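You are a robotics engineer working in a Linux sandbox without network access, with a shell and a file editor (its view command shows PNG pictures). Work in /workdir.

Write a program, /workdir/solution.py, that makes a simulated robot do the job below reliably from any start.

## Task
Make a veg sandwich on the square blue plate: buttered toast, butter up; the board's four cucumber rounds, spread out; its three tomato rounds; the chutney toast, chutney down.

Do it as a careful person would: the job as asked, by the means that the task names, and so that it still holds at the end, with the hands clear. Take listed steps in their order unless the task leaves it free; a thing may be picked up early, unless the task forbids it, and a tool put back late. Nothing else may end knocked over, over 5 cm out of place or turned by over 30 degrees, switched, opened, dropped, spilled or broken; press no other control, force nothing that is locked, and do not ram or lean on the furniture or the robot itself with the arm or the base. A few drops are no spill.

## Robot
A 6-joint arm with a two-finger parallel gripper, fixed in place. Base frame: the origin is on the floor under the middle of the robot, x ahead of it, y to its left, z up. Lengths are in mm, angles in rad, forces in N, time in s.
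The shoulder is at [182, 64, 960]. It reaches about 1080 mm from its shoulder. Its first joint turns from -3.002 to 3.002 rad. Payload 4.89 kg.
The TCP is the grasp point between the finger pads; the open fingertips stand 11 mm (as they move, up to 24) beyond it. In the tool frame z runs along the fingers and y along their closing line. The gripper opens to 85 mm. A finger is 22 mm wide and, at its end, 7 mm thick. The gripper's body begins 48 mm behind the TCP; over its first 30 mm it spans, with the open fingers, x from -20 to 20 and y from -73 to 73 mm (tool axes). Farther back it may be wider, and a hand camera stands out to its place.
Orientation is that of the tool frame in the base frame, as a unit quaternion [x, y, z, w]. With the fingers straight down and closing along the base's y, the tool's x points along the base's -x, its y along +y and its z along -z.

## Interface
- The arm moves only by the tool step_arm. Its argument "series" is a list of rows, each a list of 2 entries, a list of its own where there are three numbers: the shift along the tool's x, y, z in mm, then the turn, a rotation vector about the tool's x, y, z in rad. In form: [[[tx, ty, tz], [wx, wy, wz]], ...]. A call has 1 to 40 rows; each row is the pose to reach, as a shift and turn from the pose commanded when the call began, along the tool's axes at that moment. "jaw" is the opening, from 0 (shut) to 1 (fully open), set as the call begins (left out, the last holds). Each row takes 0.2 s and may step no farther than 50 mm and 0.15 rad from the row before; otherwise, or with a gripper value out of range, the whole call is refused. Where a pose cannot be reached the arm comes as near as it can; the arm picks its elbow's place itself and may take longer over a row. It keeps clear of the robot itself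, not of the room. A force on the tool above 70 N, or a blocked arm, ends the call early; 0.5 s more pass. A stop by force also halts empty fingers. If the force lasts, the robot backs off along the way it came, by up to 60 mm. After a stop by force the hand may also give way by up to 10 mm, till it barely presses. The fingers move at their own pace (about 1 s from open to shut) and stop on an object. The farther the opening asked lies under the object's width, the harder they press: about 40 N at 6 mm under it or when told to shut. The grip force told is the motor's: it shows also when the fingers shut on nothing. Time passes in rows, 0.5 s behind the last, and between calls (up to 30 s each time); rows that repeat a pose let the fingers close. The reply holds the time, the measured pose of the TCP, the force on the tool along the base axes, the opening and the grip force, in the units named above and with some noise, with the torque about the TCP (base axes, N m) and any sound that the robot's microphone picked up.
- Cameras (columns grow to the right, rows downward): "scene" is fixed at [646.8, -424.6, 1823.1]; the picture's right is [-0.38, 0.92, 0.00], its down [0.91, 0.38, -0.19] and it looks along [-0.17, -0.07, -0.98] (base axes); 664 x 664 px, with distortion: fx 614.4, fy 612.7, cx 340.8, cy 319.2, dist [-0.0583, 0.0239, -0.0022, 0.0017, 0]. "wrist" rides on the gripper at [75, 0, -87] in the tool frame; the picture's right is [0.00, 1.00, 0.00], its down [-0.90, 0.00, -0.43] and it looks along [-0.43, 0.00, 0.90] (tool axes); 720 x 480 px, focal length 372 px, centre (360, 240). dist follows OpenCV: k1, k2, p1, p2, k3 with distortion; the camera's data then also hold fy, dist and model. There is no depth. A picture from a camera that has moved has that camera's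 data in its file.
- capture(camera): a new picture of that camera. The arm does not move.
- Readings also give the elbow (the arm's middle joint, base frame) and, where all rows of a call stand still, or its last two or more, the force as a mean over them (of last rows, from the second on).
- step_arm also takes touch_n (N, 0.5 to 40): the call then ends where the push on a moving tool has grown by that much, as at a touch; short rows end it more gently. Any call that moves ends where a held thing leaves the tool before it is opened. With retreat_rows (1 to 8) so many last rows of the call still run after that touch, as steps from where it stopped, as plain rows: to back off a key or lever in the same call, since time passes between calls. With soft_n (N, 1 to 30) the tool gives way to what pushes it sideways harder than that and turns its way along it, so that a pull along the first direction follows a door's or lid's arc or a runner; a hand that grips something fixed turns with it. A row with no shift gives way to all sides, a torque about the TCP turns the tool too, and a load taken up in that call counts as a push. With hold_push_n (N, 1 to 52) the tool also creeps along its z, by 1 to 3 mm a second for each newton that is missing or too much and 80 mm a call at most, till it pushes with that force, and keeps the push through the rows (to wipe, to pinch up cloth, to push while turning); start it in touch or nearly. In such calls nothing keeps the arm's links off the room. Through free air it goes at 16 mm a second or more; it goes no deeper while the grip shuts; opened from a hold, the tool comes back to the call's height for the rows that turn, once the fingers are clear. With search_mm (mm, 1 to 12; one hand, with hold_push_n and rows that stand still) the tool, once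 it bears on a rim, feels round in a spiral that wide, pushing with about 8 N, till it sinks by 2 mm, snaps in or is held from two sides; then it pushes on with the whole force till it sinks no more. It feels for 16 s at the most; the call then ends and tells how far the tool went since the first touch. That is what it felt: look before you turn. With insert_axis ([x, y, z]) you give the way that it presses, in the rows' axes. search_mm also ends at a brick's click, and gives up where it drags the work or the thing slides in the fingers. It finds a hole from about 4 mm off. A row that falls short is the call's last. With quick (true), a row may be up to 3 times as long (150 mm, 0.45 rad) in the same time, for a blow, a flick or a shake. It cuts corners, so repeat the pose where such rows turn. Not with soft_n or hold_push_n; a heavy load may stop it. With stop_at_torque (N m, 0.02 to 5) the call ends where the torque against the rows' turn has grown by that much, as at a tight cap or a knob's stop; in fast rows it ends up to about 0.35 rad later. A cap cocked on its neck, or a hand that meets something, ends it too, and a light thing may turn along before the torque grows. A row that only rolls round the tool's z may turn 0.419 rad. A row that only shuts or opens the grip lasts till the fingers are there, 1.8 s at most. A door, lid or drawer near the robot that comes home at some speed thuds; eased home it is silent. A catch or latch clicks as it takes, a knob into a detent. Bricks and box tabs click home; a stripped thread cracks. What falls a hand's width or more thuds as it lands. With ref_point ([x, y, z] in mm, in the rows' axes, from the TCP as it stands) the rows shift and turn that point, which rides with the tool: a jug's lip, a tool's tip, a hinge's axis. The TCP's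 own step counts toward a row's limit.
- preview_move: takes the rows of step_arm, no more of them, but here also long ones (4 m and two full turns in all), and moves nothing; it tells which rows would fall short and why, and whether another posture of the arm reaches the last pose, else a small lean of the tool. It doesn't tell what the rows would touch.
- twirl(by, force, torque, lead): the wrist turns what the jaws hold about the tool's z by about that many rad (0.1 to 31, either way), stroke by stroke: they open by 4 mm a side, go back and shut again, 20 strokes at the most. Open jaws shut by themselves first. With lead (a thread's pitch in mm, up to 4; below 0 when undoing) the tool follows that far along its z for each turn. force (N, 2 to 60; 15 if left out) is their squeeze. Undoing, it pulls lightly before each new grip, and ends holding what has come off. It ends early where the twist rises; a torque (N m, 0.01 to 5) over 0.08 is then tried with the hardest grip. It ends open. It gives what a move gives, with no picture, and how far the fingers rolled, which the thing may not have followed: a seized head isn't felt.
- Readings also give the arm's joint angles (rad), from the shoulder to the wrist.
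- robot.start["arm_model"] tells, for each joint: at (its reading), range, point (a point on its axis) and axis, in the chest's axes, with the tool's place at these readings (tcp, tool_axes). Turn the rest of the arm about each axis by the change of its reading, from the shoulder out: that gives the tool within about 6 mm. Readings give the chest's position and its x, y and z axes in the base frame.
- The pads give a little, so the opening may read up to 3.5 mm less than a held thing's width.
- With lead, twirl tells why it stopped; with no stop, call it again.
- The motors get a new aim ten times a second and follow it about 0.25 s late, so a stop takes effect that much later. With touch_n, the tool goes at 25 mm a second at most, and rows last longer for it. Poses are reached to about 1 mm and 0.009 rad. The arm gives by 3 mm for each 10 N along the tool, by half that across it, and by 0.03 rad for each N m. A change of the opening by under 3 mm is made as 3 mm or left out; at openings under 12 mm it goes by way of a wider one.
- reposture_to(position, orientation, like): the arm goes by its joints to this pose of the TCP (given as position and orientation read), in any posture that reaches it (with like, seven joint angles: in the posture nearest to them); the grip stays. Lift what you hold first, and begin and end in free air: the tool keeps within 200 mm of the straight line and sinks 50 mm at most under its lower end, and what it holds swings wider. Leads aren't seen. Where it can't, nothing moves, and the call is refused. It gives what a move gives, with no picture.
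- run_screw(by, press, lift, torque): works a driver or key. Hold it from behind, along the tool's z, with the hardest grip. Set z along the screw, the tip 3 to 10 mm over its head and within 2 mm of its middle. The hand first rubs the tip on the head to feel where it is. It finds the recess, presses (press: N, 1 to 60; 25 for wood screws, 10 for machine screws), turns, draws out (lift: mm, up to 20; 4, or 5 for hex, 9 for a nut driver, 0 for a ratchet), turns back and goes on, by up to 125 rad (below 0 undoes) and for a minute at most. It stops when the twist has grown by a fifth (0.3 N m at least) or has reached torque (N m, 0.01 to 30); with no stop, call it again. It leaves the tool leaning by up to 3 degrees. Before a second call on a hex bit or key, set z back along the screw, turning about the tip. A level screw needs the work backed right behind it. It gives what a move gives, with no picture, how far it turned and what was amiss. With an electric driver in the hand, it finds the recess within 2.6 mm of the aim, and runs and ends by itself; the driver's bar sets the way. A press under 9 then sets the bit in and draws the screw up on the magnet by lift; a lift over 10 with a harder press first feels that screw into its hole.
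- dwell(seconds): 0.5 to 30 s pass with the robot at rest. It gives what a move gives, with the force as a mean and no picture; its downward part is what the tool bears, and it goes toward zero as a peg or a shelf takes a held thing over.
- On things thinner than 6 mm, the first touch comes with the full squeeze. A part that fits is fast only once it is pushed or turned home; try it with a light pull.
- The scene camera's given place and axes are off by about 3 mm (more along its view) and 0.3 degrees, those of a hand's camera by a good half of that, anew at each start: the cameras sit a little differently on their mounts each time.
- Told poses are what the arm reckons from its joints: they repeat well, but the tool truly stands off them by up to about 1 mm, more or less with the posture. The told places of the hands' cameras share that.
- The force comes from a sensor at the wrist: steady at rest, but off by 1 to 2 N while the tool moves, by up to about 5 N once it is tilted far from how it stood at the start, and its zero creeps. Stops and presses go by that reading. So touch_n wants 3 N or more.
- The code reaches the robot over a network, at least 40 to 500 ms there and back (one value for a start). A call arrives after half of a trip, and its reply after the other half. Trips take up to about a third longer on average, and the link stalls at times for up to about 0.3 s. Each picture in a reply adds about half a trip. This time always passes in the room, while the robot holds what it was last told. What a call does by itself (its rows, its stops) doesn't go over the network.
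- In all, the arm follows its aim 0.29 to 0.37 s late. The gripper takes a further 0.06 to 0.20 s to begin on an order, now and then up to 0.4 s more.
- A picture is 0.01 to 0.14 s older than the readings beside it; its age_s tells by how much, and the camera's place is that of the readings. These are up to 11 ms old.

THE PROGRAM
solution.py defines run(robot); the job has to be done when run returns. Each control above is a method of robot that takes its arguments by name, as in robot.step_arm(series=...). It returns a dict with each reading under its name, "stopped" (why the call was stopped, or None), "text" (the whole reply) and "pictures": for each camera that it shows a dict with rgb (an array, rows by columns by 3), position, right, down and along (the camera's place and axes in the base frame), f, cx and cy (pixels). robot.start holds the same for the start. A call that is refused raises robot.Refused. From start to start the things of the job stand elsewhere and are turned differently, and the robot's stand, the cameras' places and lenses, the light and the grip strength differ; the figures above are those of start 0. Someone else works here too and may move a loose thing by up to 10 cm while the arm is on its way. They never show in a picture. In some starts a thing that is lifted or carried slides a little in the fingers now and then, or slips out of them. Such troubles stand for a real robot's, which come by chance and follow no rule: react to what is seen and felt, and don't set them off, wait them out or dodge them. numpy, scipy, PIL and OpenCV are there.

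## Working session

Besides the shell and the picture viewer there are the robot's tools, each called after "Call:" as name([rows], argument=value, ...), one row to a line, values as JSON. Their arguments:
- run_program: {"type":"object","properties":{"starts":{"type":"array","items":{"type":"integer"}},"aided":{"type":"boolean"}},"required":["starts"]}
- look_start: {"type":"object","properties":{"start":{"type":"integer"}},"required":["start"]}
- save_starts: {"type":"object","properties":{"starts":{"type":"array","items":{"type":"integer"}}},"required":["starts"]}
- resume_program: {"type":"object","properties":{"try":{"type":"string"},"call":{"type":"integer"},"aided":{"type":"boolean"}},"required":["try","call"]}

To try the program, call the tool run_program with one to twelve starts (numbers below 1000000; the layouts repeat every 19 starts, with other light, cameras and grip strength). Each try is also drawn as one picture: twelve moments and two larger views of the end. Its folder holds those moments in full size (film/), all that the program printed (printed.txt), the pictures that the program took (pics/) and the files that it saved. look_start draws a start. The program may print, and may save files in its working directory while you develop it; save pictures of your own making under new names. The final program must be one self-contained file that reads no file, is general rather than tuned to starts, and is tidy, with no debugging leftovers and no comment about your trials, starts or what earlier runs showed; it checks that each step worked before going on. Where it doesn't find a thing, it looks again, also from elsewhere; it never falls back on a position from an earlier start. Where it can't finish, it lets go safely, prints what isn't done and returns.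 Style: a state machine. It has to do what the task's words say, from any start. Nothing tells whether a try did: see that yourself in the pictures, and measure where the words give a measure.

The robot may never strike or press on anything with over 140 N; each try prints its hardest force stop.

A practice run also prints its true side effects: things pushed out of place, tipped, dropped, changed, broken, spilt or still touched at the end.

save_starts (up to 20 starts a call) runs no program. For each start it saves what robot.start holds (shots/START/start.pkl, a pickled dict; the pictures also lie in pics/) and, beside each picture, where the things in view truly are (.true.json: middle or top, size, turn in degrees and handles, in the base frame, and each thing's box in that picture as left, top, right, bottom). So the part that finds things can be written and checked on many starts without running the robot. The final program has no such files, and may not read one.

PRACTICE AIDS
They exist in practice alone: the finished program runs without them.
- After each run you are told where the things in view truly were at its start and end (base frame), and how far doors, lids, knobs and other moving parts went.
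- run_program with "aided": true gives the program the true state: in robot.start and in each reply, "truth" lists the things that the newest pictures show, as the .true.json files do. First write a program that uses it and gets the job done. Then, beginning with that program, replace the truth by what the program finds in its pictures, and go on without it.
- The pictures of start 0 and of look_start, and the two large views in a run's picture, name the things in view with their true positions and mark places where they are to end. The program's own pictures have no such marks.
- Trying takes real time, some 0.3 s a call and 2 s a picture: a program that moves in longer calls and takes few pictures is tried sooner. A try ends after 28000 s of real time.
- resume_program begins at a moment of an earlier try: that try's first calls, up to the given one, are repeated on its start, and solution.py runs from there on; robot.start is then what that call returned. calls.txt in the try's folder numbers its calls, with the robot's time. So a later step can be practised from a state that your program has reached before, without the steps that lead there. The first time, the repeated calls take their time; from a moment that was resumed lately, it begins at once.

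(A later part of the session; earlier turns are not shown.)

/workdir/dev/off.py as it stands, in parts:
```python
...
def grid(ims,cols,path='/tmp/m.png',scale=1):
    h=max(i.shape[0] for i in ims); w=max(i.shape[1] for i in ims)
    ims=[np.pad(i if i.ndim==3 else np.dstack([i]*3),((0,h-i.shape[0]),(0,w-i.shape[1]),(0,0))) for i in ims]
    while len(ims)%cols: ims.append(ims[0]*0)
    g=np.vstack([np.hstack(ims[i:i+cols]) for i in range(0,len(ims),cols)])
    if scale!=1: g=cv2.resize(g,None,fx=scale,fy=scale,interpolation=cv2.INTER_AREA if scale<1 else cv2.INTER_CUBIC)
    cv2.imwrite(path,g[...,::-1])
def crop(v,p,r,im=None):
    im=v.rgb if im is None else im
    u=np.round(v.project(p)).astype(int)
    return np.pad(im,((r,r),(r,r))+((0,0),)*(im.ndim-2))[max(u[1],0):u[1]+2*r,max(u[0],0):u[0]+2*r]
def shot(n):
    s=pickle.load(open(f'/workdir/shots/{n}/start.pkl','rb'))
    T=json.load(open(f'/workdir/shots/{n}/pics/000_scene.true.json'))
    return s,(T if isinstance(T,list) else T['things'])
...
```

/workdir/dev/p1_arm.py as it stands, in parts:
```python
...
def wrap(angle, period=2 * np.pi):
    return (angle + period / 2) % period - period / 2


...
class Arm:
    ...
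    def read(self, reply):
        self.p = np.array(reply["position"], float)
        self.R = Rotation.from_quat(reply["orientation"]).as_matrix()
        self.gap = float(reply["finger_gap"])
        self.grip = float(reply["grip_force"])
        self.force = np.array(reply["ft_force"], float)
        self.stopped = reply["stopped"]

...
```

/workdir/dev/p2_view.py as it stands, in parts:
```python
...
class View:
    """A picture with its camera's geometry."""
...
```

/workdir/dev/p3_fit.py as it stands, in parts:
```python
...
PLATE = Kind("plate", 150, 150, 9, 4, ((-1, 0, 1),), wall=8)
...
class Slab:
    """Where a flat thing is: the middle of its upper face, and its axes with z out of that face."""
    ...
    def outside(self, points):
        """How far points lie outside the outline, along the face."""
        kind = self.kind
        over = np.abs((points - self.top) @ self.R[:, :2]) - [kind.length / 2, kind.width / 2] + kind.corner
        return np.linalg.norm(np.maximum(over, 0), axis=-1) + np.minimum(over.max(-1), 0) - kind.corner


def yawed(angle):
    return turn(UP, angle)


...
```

```bash
cd /workdir && for d in runs/025_*; do echo $d $(grep -A3 "calibrate" $d/log.txt | grep -m1 stopped | cut -c1-170); done; grep -h "stopped" runs/025_*/log.txt | cut -c1-150 | sed 's/^ *//' | awk '{$1="";print}' | cut -c1-60 | sort | uniq -c | sort -rn | head; grep -B3 -A8 "no room" runs/025_start55/log.txt | head -30 | cut -c1-220
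```

```text
runs/025_start38 #27 stopped: stopped in row 8: the force on the tool changed by as much as was aske F=[-0.1, -0.1, 1.1] p=[442.9, -601.8, 789.1]
runs/025_start39 #27 stopped: stopped in row 6: the force on the tool changed by as much as was aske F=[0.5, 0.3, 0.6] p=[499.5, -641.3, 789.5]
runs/025_start40 #27 stopped: stopped in row 6: the force on the tool changed by as much as was aske F=[0.0, -0.1, 0.4] p=[337.4, -529.2, 789.4]
runs/025_start43 #27 stopped: stopped in row 7: the force on the tool changed by as much as was aske F=[-0.1, 0.2, -0.2] p=[431.0, -500.8, 789.7]
runs/025_start44 #27 stopped: stopped in row 6: the force on the tool changed by as much as was aske F=[0.1, 0.0, 0.0] p=[390.0, -556.0, 788.7]
runs/025_start45 #26 stopped: stopped in row 6: the force on the tool changed by as much as was aske F=[0.0, -0.2, 1.4] p=[289.7, -655.9, 788.9]
runs/025_start46 #28 stopped: stopped in row 5: the force on the tool changed by as much as was aske F=[0.5, 0.5, 1.0] p=[500.9, -504.4, 789.0]
runs/025_start47 #27 stopped: stopped in row 7: the force on the tool changed by as much as was aske F=[0.6, 0.1, 1.4] p=[385.7, -532.9, 789.4]
runs/025_start51 #27 stopped: stopped in row 3: the force on the tool changed by as much as was aske F=[-0.2, -0.2, 0.5] p=[431.1, 546.3, 792.7]
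runs/025_start55 #26 stopped: stopped in row 6: the force on the tool changed by as much as was aske F=[-0.1, -0.6, 0.5] p=[418.0, -474.9, 789.0]
      5  stopped: stopped in row 6: the force on the tool changed by
      3  stopped: stopped in row 1: the held thing left the tool; th
      2  stopped: stopped in row 7: the force on the tool changed by
      1  stopped: stopped in row 8: the force on the tool changed by
      1  stopped: stopped in row 5: the force on the tool changed by
      1  stopped: stopped in row 4: the force on the tool changed by
      1  stopped: stopped in row 3: the force on the tool changed by
      1  TROUBLE the arm did not get where it should (stopped in row
    crust=top c[223.5, -508.4, 868.7] t0 y152 s0.56 green=[-0.17, 0.12] mottle=[1.64, 0.72]  <err [-1.5, 0.6, 0.2] t90 y153>
    options=[[7.36, 3.14]]
      preview (row 9: the arm would meet the robot's body; short by 6.0 mm and 0.087
  !! TROUBLE there is no room to lay the chutney toast
#504 recover (pic 63)
#506 survey (pic 63)
    plate=plate[418.1, -474.3, 764.4] t0 y27 s1.00  <err [0.1, -0.3, 0.4] t0 y27>
    table=759.88 plate=plate[418.1, -474.3, 764.4] t0 y27 s0.00  <err [0.1, -0.3, 0.4] t0 y27>
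    board=board[695.0, -494.5, 765.9] t0 y-0 s0.78  <err [0.0, 0.5, -0.1] t0 y-180>
    toasts=[top c[231.6, -510.8, 868.9] t0 y156 s0.62]
    loose=[]
#517 take_toast (pic 68)
    crust=top c[223.7, -508.5, 868.8] t0 y152 s0.57 green=[-0.17, 0.12] mottle=[1.62, 0.69]  <err [-1.3, 0.5, 0.3] t90 y153>
    options=[[7.36, 3.14]]
      preview (row 9: the arm would meet the robot's body; short by 6.0 mm and 0.07 
  !! TROUBLE there is no room to lay the chutney toast
#523 recover (pic 70)
#525 survey (pic 70)
    plate=plate[418.1, -474.2, 764.4] t0 y27 s0.99  <err [0.1, -0.2, 0.4] t0 y27>
    table=759.88 plate=plate[418.1, -474.2, 764.4] t0 y27 s0.00  <err [0.1, -0.2, 0.4] t0 y27>
    board=board[695.2, -494.4, 765.9] t0 y0 s0.78  <err [0.2, 0.6, -0.1] t0 y-180>
    toasts=[top c[231.6, -510.8, 868.9] t0 y156 s0.65]
    loose=[]
#536 take_toast (pic 75)
    crust=top c[223.7, -508.6, 868.8] t0 y152 s0.57 green=[-0.17, 0.12] mottle=[1.59, 0.71]  <err [-1.3, 0.4, 0.3] t90 y153>
    options=[[7.36, 3.14]]
      preview (row 9: the arm would meet the robot's body; short by 6.0 mm and 0.07 
  !! TROUBLE there is no room to lay the chutney toast
#542 recover (pic 77)
#544 survey (pic 77)
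```

```bash
cd /workdir && grep -B2 "held thing left" runs/025_*/log.txt | grep -v pinch | cut -c1-230; grep -m2 "options" runs/025_*/log.txt | cut -c1-170; python3 - <<'E'
exec(open('dev/off.py').read())
ims=[]
for n in (4,118,14,109):
    s,T=shot(n); v=View(s['pictures']['scene'])
    pl=[t for t in T if 'blue plate' in t['name']][0]
    print(n,[(t['name'][:9],t['centre'],t['tilt'],t['yaw']) for t in T if 'blue plate' in t['name'] or ('round' in t['name'] and np.linalg.norm(np.array(t['centre'])-pl['centre'])<130) or 'board' in t['name']])
    ims.append(cv2.resize(crop(v,np.array(pl['centre'],float)+[60,0,0],110),None,fx=2.2,fy=2.2,interpolation=cv2.INTER_CUBIC))
grid(ims,2)
E
```

```text
runs/025_start45/log.txt-      #572 GRIP 23.1 gap 8.4
runs/025_start45/log.txt:      #574 stopped: stopped in row 1: the held thing left the tool; the commanded pose is  F=[0.6, 0.8, -0.4] p=[128.2, -637.4, 881.8]
runs/025_start45/log.txt:  !! TROUBLE the arm did not get where it should (stopped in row 1: the held thing left the tool; the commanded pose is now the measured one)
--
runs/025_start47/log.txt-    crust=top c[193.6, -529.9, 869.2] t0 y-0 s0.59 green=[-0.14, -0.13] mottle=[0.34, 2.31]  <err [-2.4, 1.1, 0.7] t90 y180>
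runs/025_start47/log.txt-    options=[[1.95, 0.00], [1.28, 1.57], [0.99, 1.57], [4.02, 3.14], [3.73, 3.14], [4.41, 4.71]]
runs/025_start47/log.txt:      #61 stopped: stopped in row 1: the held thing left the tool; the commanded pose is  F=[-0.1, -0.2, 0.7] p=[193.3, -530.1, 874.1]
runs/025_start47/log.txt:      #75 stopped: stopped in row 1: the held thing left the tool; the commanded pose is  F=[0.3, 0.1, 1.3] p=[193.3, -530.1, 874.2]
runs/025_start38/log.txt:    options=[[1.79, 3.14], [2.09, 3.14], [4.48, 4.71], [4.78, 4.71]]
runs/025_start38/log.txt:    options=[[4.12, 4.71], [4.42, 4.71]]
runs/025_start39/log.txt:    options=[[4.62, 3.14], [4.33, 3.14]]
runs/025_start39/log.txt:    options=[[5.92, 3.14], [5.63, 3.14]]
runs/025_start43/log.txt:    options=[[1.08, 1.57], [1.34, 1.57], [1.56, 3.14], [1.82, 3.14], [1.57, 4.71], [4.61, 4.71]]
runs/025_start43/log.txt:    options=[[6.56, 3.14], [6.83, 3.14], [0.90, 4.71], [1.16, 4.71]]
runs/025_start44/log.txt:    options=[[1.97, 3.14], [1.67, 3.14], [4.71, 4.71], [4.41, 4.71]]
runs/025_start44/log.txt:    options=[[1.72, 3.14], [1.96, 3.14], [4.60, 4.71], [4.84, 4.71]]
runs/025_start45/log.txt:    options=[[2.30, 1.57], [2.03, 1.57], [4.86, 3.14], [4.59, 3.14]]
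runs/025_start45/log.txt:    options=[[2.29, 1.57], [2.01, 1.57]]
runs/025_start46/log.txt:    options=[[1.43, 3.14], [1.67, 3.14], [4.25, 4.71], [4.49, 4.71]]
runs/025_start46/log.txt:    options=[[7.74, 4.71], [7.44, 4.71]]
runs/025_start47/log.txt:    options=[[1.95, 0.00], [1.28, 1.57], [0.99, 1.57], [4.02, 3.14], [3.73, 3.14], [4.41, 4.71]]
runs/025_start47/log.txt:    options=[[1.67, 0.00], [0.99, 1.57], [1.27, 1.57], [3.74, 3.14], [4.01, 3.14], [4.69, 4.71]]
runs/025_start51/log.txt:    options=[[4.19, 0.00], [3.90, 0.00], [4.58, 1.57], [4.30, 1.57]]
runs/025_start55/log.txt:    options=[[1.00, 1.57], [0.74, 1.57], [2.62, 3.14], [4.94, 4.71], [4.68, 4.71]]
runs/025_start55/log.txt:    options=[[7.36, 3.14]]
4 [('cucumber ', [440.0, -396.0, 764.0], 0, -133.0), ('square bl', [409.0, -467.0, 769.0], 3, 86.0)]
118 [('cucumber ', [440.0, -396.0, 764.0], 0, -133.0), ('square bl', [409.0, -467.0, 769.0], 3, 86.0), ('pale wood', [695.0, -495.0, 766.0], 0, 180.0)]
14 [('tomato ro', [573.0, -485.0, 776.0], 0, -110.0), ('square bl', [454.0, -511.0, 769.0], 4, -97.0)]
109 [('cucumber ', [465.0, -453.0, 764.0], 0, -34.0), ('tomato ro', [573.0, -485.0, 776.0], 0, -110.0), ('square bl', [454.0, -511.0, 769.0], 4, -97.0)]
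```

View /tmp/m.png

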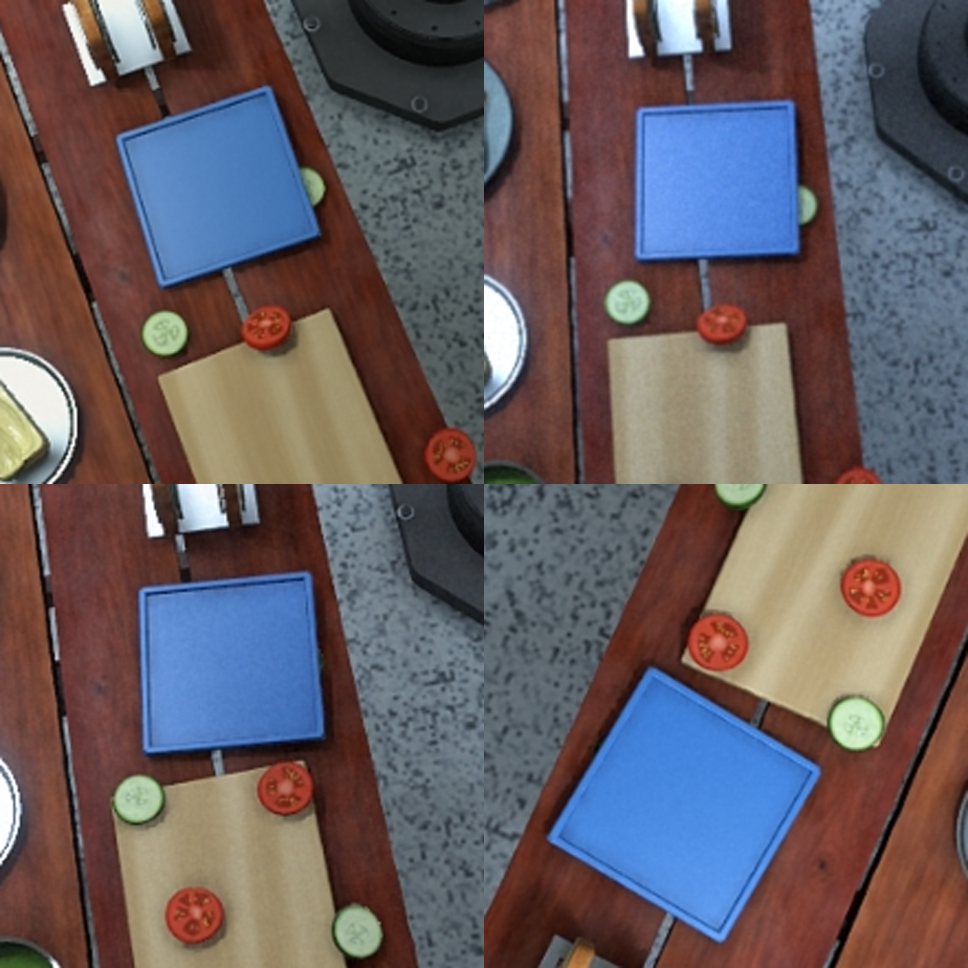

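```bash
cd /workdir
python3 - <<'E'
exec(open('dev/off.py').read())
for L in range(19):
    things={}
    for n in [L]+[m for m in range(100,120) if m%19==L]:
        for t in shot(n)[1]:
            things[(t['name'],round(t['centre'][0]/8),round(t['centre'][1]/8))]=t
    T=list(things.values())
    pl=[t for t in T if 'blue plate' in t['name']][0]
    P=Slab(PLATE,np.array(pl['centre'],float),yawed(np.radians(pl['yaw'])))
    out=[]
    for t in T:
        if 'round' in t['name']:
            c=np.array(t['centre'],float); o=P.outside(c)
            if o<35: out.append(f"{t['name'][0]}(out{o:.0f} z{c[2]:.0f} t{t['tilt']:.0f})")
    tl=[f"{t['name'][0]}{t['tilt']:.0f}" for t in T if 'round' in t['name'] and t['tilt']>3]
    print(L,sum('round' in t['name'] for t in T),pl['centre'],round(wrap(pl['yaw'],90)),out,tl)
E
```

```text
0 7 [444.0, -601.0, 764.0] 6 ['c(out17 z774 t5)', 't(out15 z769 t14)'] ['c35', 'c5', 't26', 't14']
1 7 [499.0, -641.0, 764.0] -1 ['c(out18 z774 t5)', 'c(out11 z769 t16)'] ['c5', 'c16', 'c29', 't28']
2 7 [337.0, -529.0, 764.0] -8 ['c(out16 z769 t14)', 't(out24 z764 t0)'] ['c14', 't31']
3 7 [296.0, -468.0, 764.0] 2 [] ['c32']
4 7 [409.0, -467.0, 769.0] -4 ['c(out-2 z764 t0)'] ['t32']
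5 7 [431.0, -501.0, 764.0] 1 ['c(out21 z768 t13)', 't(out35 z773 t24)'] ['c13', 't24']
6 7 [390.0, -555.0, 764.0] 0 ['c(out19 z772 t26)', 'c(out12 z774 t5)'] ['c26', 'c5', 't30']
7 7 [290.0, -655.0, 764.0] 0 ['t(out10 z770 t17)'] ['t17']
8 7 [500.0, -504.0, 764.0] 1 ['c(out17 z768 t14)'] ['c36', 'c14']
9 7 [386.0, -533.0, 764.0] -28 ['c(out31 z763 t0)'] ['t28']
10 7 [482.0, -512.0, 764.0] -16 ['c(out15 z774 t5)', 'c(out23 z763 t0)'] ['c5']
11 7 [307.0, -459.0, 764.0] 0 ['t(out18 z769 t13)'] ['c24', 't13']
12 7 [363.0, -558.0, 764.0] -1 ['c(out16 z769 t15)'] ['c15']
13 7 [430.0, 547.0, 764.0] 3 ['c(out23 z763 t0)'] ['t33']
14 7 [454.0, -511.0, 769.0] -7 ['c(out-16 z764 t0)'] ['c22', 'c29']
15 7 [340.0, -455.0, 764.0] 0 ['c(out13 z769 t15)', 'c(out20 z768 t13)'] ['c15', 'c13']
16 7 [326.0, -553.0, 764.0] 0 [] ['c36', 't24']
17 7 [418.0, -474.0, 764.0] 27 ['c(out15 z769 t15)', 't(out31 z775 t31)'] ['c15', 't31']
18 7 [350.0, -558.0, 764.0] -6 ['t(out35 z764 t0)'] ['t30']
```

```bash
cd /workdir && grep -n -E "plate=|stopped|^#" runs/025_start51/log.txt | head -22 | cut -c1-200; grep -c "" runs/025_start51/log.txt; for d in runs/025_*; do echo $d $(grep -E "TROUBLE" $d/log.txt | cut -c13-60 | sort | uniq -c | tr '\n' ';'); done; for d in runs/025_*; do echo $d $(grep -o "<err [^>]*>" <(grep "plate=" $d/log.txt) | awk '{print $NF}' | uniq | tr '\n' ' ') $(grep -o "plate=plate\[[0-9]*\.[0-9], -*[0-9]*" $d/log.txt | sed -n '1p;$p' | tr '\n' ' '); done
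```

```text
2:#2 find_plate (pic 0)
3:#3 survey (pic 1)
4:    table=756.38 plate=plate[431.9, 544.0, 760.9] t0 y3 s1.00  <err [1.9, -3.0, -3.1] t0 y3>
8:#14 calibrate (pic 6)
10:      #27 stopped: stopped in row 3: the force on the tool changed by as much as was aske F=[-0.2, -0.2, 0.5] p=[431.1, 546.3, 792.7]
11:    error=[4.88, 1.5, -6.41] table=763.58 plate=plate[429.6, 547.5, 768.1] t0 y3 s0.99  <err [-0.4, 0.5, 4.1] t0 y3>
12:#28 take_toast (pic 10)
16:#56 lay_toast (pic 12)
17:    plate=plate[463.8, 483.5, 768.1] t0 y2 s1.00  <err [3.8, -6.5, 4.1] t0 y2>
19:    plate=plate[461.5, 482.8, 768.1] t0 y2 s0.82  <err [1.5, -7.2, 4.1] t0 y2>
21:#69 check_toast (pic 16)
22:    plate=plate[460.1, 490.2, 768.1] t0 y2 s1.00  <err [0.1, 0.2, 4.1] t0 y2>
24:#74 take_round (pic 18)
28:#261 recover (pic 20)
29:#263 survey (pic 20)
30:    plate=plate[460.0, 490.3, 768.1] t0 y2 s1.00  <err [-0.0, 0.3, 4.1] t0 y2>
31:    table=763.58 plate=plate[460.0, 490.3, 768.1] t0 y2 s0.00  <err [-0.0, 0.3, 4.1] t0 y2>
35:#274 take_round (pic 25)
39:#372 lay_round (pic 27)
42:#376 recover (pic 28)
43:#379 survey (pic 28)
44:    plate=plate[460.1, 490.5, 768.1] t0 y2 s1.00  <err [0.1, 0.5, 4.1] t0 y2>
211
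runs/025_start38 1 the buttered toast is not in the rack; 1 the fingers did not find a tomato round;
runs/025_start39
runs/025_start40 3 no toast is to be seen in the rack; 4 the buttered toast is not in the rack;
runs/025_start43
runs/025_start44 1 the fingers did not find a cucumber round;
runs/025_start45 2 a tomato round slipped out of the fingers; 1 the arm did not get where it should (stopped in; 1 the chutney toast is not in the rack; 5 the fingers did not find the chutney toast;
runs/025_start46 1 the fingers did not find a cucumber round;
runs/025_start47 7 the fingers did not find the buttered toast;
runs/025_start51 7 a cucumber round slipped out of the fingers; 7 the fingers did not find a cucumber round;
runs/025_start55 1 a tomato round slipped out of the fingers; 7 there is no room to lay the chutney toast;
runs/025_start38 y-174> plate=plate[442.4, -603 plate=plate[444.4, -601
runs/025_start39 y179> plate=plate[498.2, -641 plate=plate[499.2, -641
runs/025_start40 y172> plate=plate[337.9, -530 plate=plate[337.6, -527
runs/025_start43 y-179> plate=plate[430.0, -500 plate=plate[431.0, -501
runs/025_start44 y-180> y180> y-180> plate=plate[388.8, -555 plate=plate[386.8, -551
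runs/025_start45 y180> y-180> y180> plate=plate[290.0, -654 plate=plate[289.3, -655
runs/025_start46 y-179> plate=plate[499.1, -505 plate=plate[499.7, -505
runs/025_start47 y-118> plate=plate[385.3, -535 plate=plate[385.3, -532
runs/025_start51 y3> y2> plate=plate[431.9, 544 plate=plate[460.3, 490
runs/025_start55 y27> plate=plate[419.1, -474 plate=plate[418.0, -474
```

```bash
cd /workdir && for d in runs/025_*; do echo $d; grep -o "seen=.*grip=[0-9.]*" $d/log.txt | sed -E 's/seen=([a-z]*)\[[^]]*\] (t[0-9]*) y-?[0-9]* (s[0-9.]*) slid=/\1 \2 \3 /' | tr '\n' '|' | sed 's/cucum/c/g;s/tomat/t/g;s/grip=/g/g' | cut -c1-700; echo; grep -o "toast=.*signs" $d/log.txt | cut -c1-90; done
```

```text
runs/025_start38
c t1 s0.89 [-0.24, -0.37, 0.09] g0.70|c t2 s0.85 [-0.04, -0.52, 0.11] g1.10|c t2 s0.90 [0.85, -0.26, 0.1] g0.90|c t4 s0.98 [0.04, -0.69, 0.11] g1.00|t t1 s0.96 [0.3, -0.0, -0.08] g0.20|t t21 s0.92 [-0.69, 0.48, -0.86] g0.50|t t6 s0.71 [0.37, -0.72, 0.06] g0.20|

toast=toast[442.3, -601.8, 770.7] t1 y-85 s1.00 off=[-1.72, -0.66, -0.81] signs
toast=toast[444.6, -602.9, 797.5] t1 y-85 s0.87 off=[1.95, -0.64, -2.01] signs
runs/025_start39
c t6 s0.87 [0.47, 0.54, 0.13] g1.00|c t1 s0.89 [0.33, 0.03, 0.01] g0.70|c t1 s0.51 [1.82, 0.95, 0.5] g1.10|c t3 s0.94 [0.23, 0.41, 0.14] g0.90|t t26 s0.64 [-0.17, 0.17, -0.23] g1.20|t t1 s0.87 [0.73, 0.33, 0.11] g0.30|t t0 s0.79 [0.43, -0.72, 0.03] g0.70|

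toast=toast[501.4, -641.3, 771.6] t0 y-91 s1.00 off=[2.28, 0.03, -0.29] signs
toast=toast[503.2, -642.9, 797.6] t1 y-91 s0.87 off=[1.71, -1.81, -2.28] signs
runs/025_start40

runs/025_start43
c t2 s0.87 [0.4, 0.17, 0.19] g0.60|c t1 s0.96 [-0.24, -0.3, 0.11] g1.70|c t1 s0.96 [0.27, -0.3, 0.14] g0.40|c t1 s0.93 [0.05, -0.2, 0.11] g1.80|t t1 s0.96 [0.46, -0.61, -0.06] g0.50|t t1 s0.90 [1.57, -0.09, 0.09] g0.60|t t0 s0.94 [0.88, -0.58, 0.15] g0.60|

toast=toast[430.6, -500.9, 772.1] t0 y-178 s1.00 off=[-0.23, 0.27, -0.02] signs
toast=toast[430.1, -502.6, 800.1] t0 y-178 s0.92 off=[-0.79, -1.68, 0.02] signs
runs/025_start44
c t7 s0.88 [1.25, 1.13, 0.1] g0.90|c t0 s0.97 [-0.26, 0.38, -0.01] g1.20|c t9 s0.82 [-0.36, 1.05, 0.28] g0.70|c t3 s0.91 [0.03, 0.63, 0.18] g0.70|t t2 s0.95 [0.48, 0.47, 0.19] g1.00|t t7 s0.98 [4.08, 0.35, 1.95] g0.90|t t7 s0.95 [0.6, 0.8, 0.36] g0.80|t t1 s0.73 [1.26, -0.74, 0.18] g0.50|

toast=toast[392.3, -555.6, 771.3] t0 y-90 s1.00 off=[2.66, 0.16, 0.27] signs
toast=toast[390.9, -552.7, 797.3] t0 y-89 s0.87 off=[1.46, -1.9, -1.8] signs
runs/025_start45
c t3 s0.90 [0.26, -0.87, 0.22] g0.80|c t1 s0.89 [-0.31, -0.7, 0.12] g1.30|c t2 s0.94 [-0.52, -0.58, 0.07] g1.10|c t1 s0.81 [0.52, -0.57, 0.19] g1.10|t t1 s0.96 [0.18, -1.01, 0.02] g0.80|t t0 s0.36 [0.06, 0.9, 0.09] g0.10|t t7 s0.27 [-0.19, 1.36, 0.05] g0.10|t t1 s0.77 [0.69, -1.92, 0.25] g0.50|t t7 s0.72 [-0.43, 0.23, 0.08] g1.10|

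toast=toast[291.0, -656.1, 771.6] t0 y-91 s0.98 off=[0.39, -0.64, 0.29] signs
runs/025_start46
c t1 s0.64 [0.92, 1.15, 0.58] g1.00|c t5 s0.98 [-0.07, 0.38, -0.04] g0.40|c t1 s0.83 [0.71, -0.28, 0.08] g1.40|c t0 s0.84 [0.49, -0.29, 0.19] g0.70|t t1 s0.95 [1.07, 0.76, 0.03] g0.40|t t2 s0.69 [-0.4, 0.2, -0.09] g0.30|t t1 s0.75 [1.08, 0.53, 0.05] g0.90|

toast=toast[500.2, -505.5, 771.2] t0 y-89 s1.00 off=[0.48, -0.33, -0.22] signs
toast=toast[503.2, -507.2, 799.0] t2 y-89 s0.96 off=[3.1, -1.77, -0.39] signs
runs/025_start47

runs/025_start51
c t0 s0.06 [0.4, 0.23, 0.12] g0.00|c t1 s0.83 [1.15, -0.33, 0.2] g1.30|c t1 s0.06 [-0.01, 0.31, -0.0] g0.10|c t1 s0.19 [0.89, -0.8, 0.14] g0.10|c t1 s0.07 [0.37, -0.25, 0.06] g0.00|c t1 s0.86 [1.19, -0.08, 0.24] g0.80|c t0 s0.10 [0.15, -0.1, 0.06] g0.10|c t1 s0.12 [0.43, -0.07, 0.05] g0.00|c t1 s0.09 [0.44, -0.25, 0.04] g0.10|

toast=toast[456.5, 484.4, 775.2] t0 y92 s1.00 off=[-3.66, -5.8, 0.11] signs
runs/025_start55
c t1 s0.96 [0.38, -0.46, 0.01] g1.60|c t1 s0.91 [0.35, -0.68, 0.16] g0.80|c t2 s0.80 [0.13, 0.02, 0.13] g0.20|c t1 s0.69 [-0.55, 0.0, -0.07] g1.30|t t1 s0.95 [0.29, -0.33, 0.14] g0.60|t t1 s0.83 [0.73, 0.46, 0.18] g1.10|t t1 s0.16 [0.34, -0.18, 0.11] g0.00|t t1 s0.66 [-0.18, -1.06, -0.06] g0.90|

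toast=toast[417.7, -472.6, 771.4] t0 y-153 s1.00 off=[-0.44, 1.47, 0.02] signs
```

```bash
cd /workdir && ls -la runs/*/data.pkl 2>/dev/null | awk '{print $5,$9}' | tail -20; ls runs/025_start43 runs/025_start43/pics | head -20; df -h /workdir | tail -1
```

```text
21082084 runs/004_start1/data.pkl
21081799 runs/004_start13/data.pkl
19002121 runs/004_start14/data.pkl
21082706 runs/004_start4/data.pkl
21081997 runs/004_start8/data.pkl
23161750 runs/005_start19/data.pkl
23162179 runs/005_start22/data.pkl
23162282 runs/005_start30/data.pkl
23162472 runs/005_start34/data.pkl
23161232 runs/005_start35/data.pkl
23162292 runs/005_start36/data.pkl
runs/025_start43:
calls.txt
film.png
log.txt
printed.txt
solution.py
/dev/vda        252G  1.9G   80G   3% /ls: cannot access 'runs/025_start43/pics': No such file or directory
```

```bash
cd /workdir && python3 - <<'E'
exec(open('dev/off.py').read())
from collections import defaultdict
D=defaultdict(list)
for n in list(range(19))+list(range(100,120)):
    for t in shot(n)[1]:
        if 'round' not in t['name']: D[t['name']].append(t)
for k,v in D.items():
    t=v[0]; print(k,len(v),{a:b for a,b in t.items() if a not in('name','box')})
E
```

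```text
buttered toast 39 {'centre': [231.0, -554.0, 816.0], 'size': [105.0, 105.0, 13.0], 'yaw': -174.0, 'tilt': 90, 'foot_top_z': [764.0, 869.0]}
chutney toast 39 {'centre': [236.0, -610.0, 816.0], 'size': [105.0, 105.0, 13.0], 'yaw': -174.0, 'tilt': 90, 'foot_top_z': [764.0, 869.0]}
square blue plate 39 {'centre': [444.0, -601.0, 764.0], 'size': [150.0, 150.0, 9.0], 'yaw': -174.0, 'tilt': 0, 'foot_top_z': [760.0, 769.0]}
toast rack 30 {'centre': [233.0, -582.0, 784.0], 'size': [90.0, 100.0, 48.0], 'yaw': -174.0, 'tilt': 0, 'foot_top_z': [760.0, 808.0]}
steel chutney spoon 16 {'centre': [79.0, -788.0, 766.0], 'size': [184.0, 42.0, 22.0], 'yaw': 84.0, 'tilt': 5, 'foot_top_z': [747.0, 786.0]}
bread slice 14 {'centre': [232.0, -788.0, 786.0], 'corners': [[280.0, -739.0, 784.0], [185.0, -738.0, 783.0], [185.0, -837.0, 784.0], [284.0, -833.0, 788.0]], 'top_z': 792.0}
plate of spare bread 5 {'centre': [230.0, -790.0, 769.0], 'size': [177.0, 177.0, 18.0], 'yaw': 40.0, 'tilt': 0, 'foot_top_z': [760.0, 778.0]}
pale wooden board 11 {'centre': [595.0, -495.0, 766.0], 'size': [290.0, 160.0, 12.0], 'yaw': 180.0, 'tilt': 0, 'foot_top_z': [760.0, 772.0]}
steel bowl of green chutney 5 {'centre': [600.0, -672.0, 782.0], 'size': [100.0, 98.0, 44.0], 'yaw': 0.0, 'tilt': 0, 'foot_top_z': [760.0, 804.0]}
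block of soft butter 6 {'centre': [439.0, -715.0, 777.0], 'corners': [[470.0, -680.0, 770.0], [394.0, -706.0, 767.0], [410.0, -750.0, 770.0], [485.0, -725.0, 777.0]], 'top_z': 791.0}
steel butter dish 4 {'centre': [440.0, -715.0, 767.0], 'size': [136.0, 134.0, 14.0], 'yaw': 0.0, 'tilt': 0, 'foot_top_z': [760.0, 774.0]}
boiled potato slice 6 {'centre': [42.0, -1014.0, 767.0], 'size': [46.0, 50.0, 6.0], 'yaw': 123.0, 'tilt': 0, 'foot_top_z': [764.0, 770.0]}
onion slice 3 {'centre': [96.0, -1060.0, 768.0], 'size': [47.0, 48.0, 7.0], 'yaw': 37.0, 'tilt': 0, 'foot_top_z': [764.0, 771.0]}
steel plate of onion and potato 1 {'centre': [90.0, -1060.0, 769.0], 'size': [242.0, 238.0, 18.0], 'yaw': 0.0, 'tilt': 0, 'foot_top_z': [760.0, 778.0]}
sugar pot 2 {'centre': [895.0, -490.0, 781.0], 'size': [52.0, 52.0, 42.0], 'yaw': -180.0, 'tilt': 0, 'foot_top_z': [760.0, 802.0]}
brass bowl 2 {'centre': [-73.0, 600.0, 780.0], 'size': [88.0, 88.0, 40.0], 'yaw': 0.0, 'tilt': 0, 'foot_top_z': [760.0, 800.0]}
small steel dip bowl 1 {'centre': [-100.0, 712.0, 778.0], 'size': [78.0, 77.0, 36.0], 'yaw': 180.0, 'tilt': 0, 'foot_top_z': [760.0, 796.0]}
```

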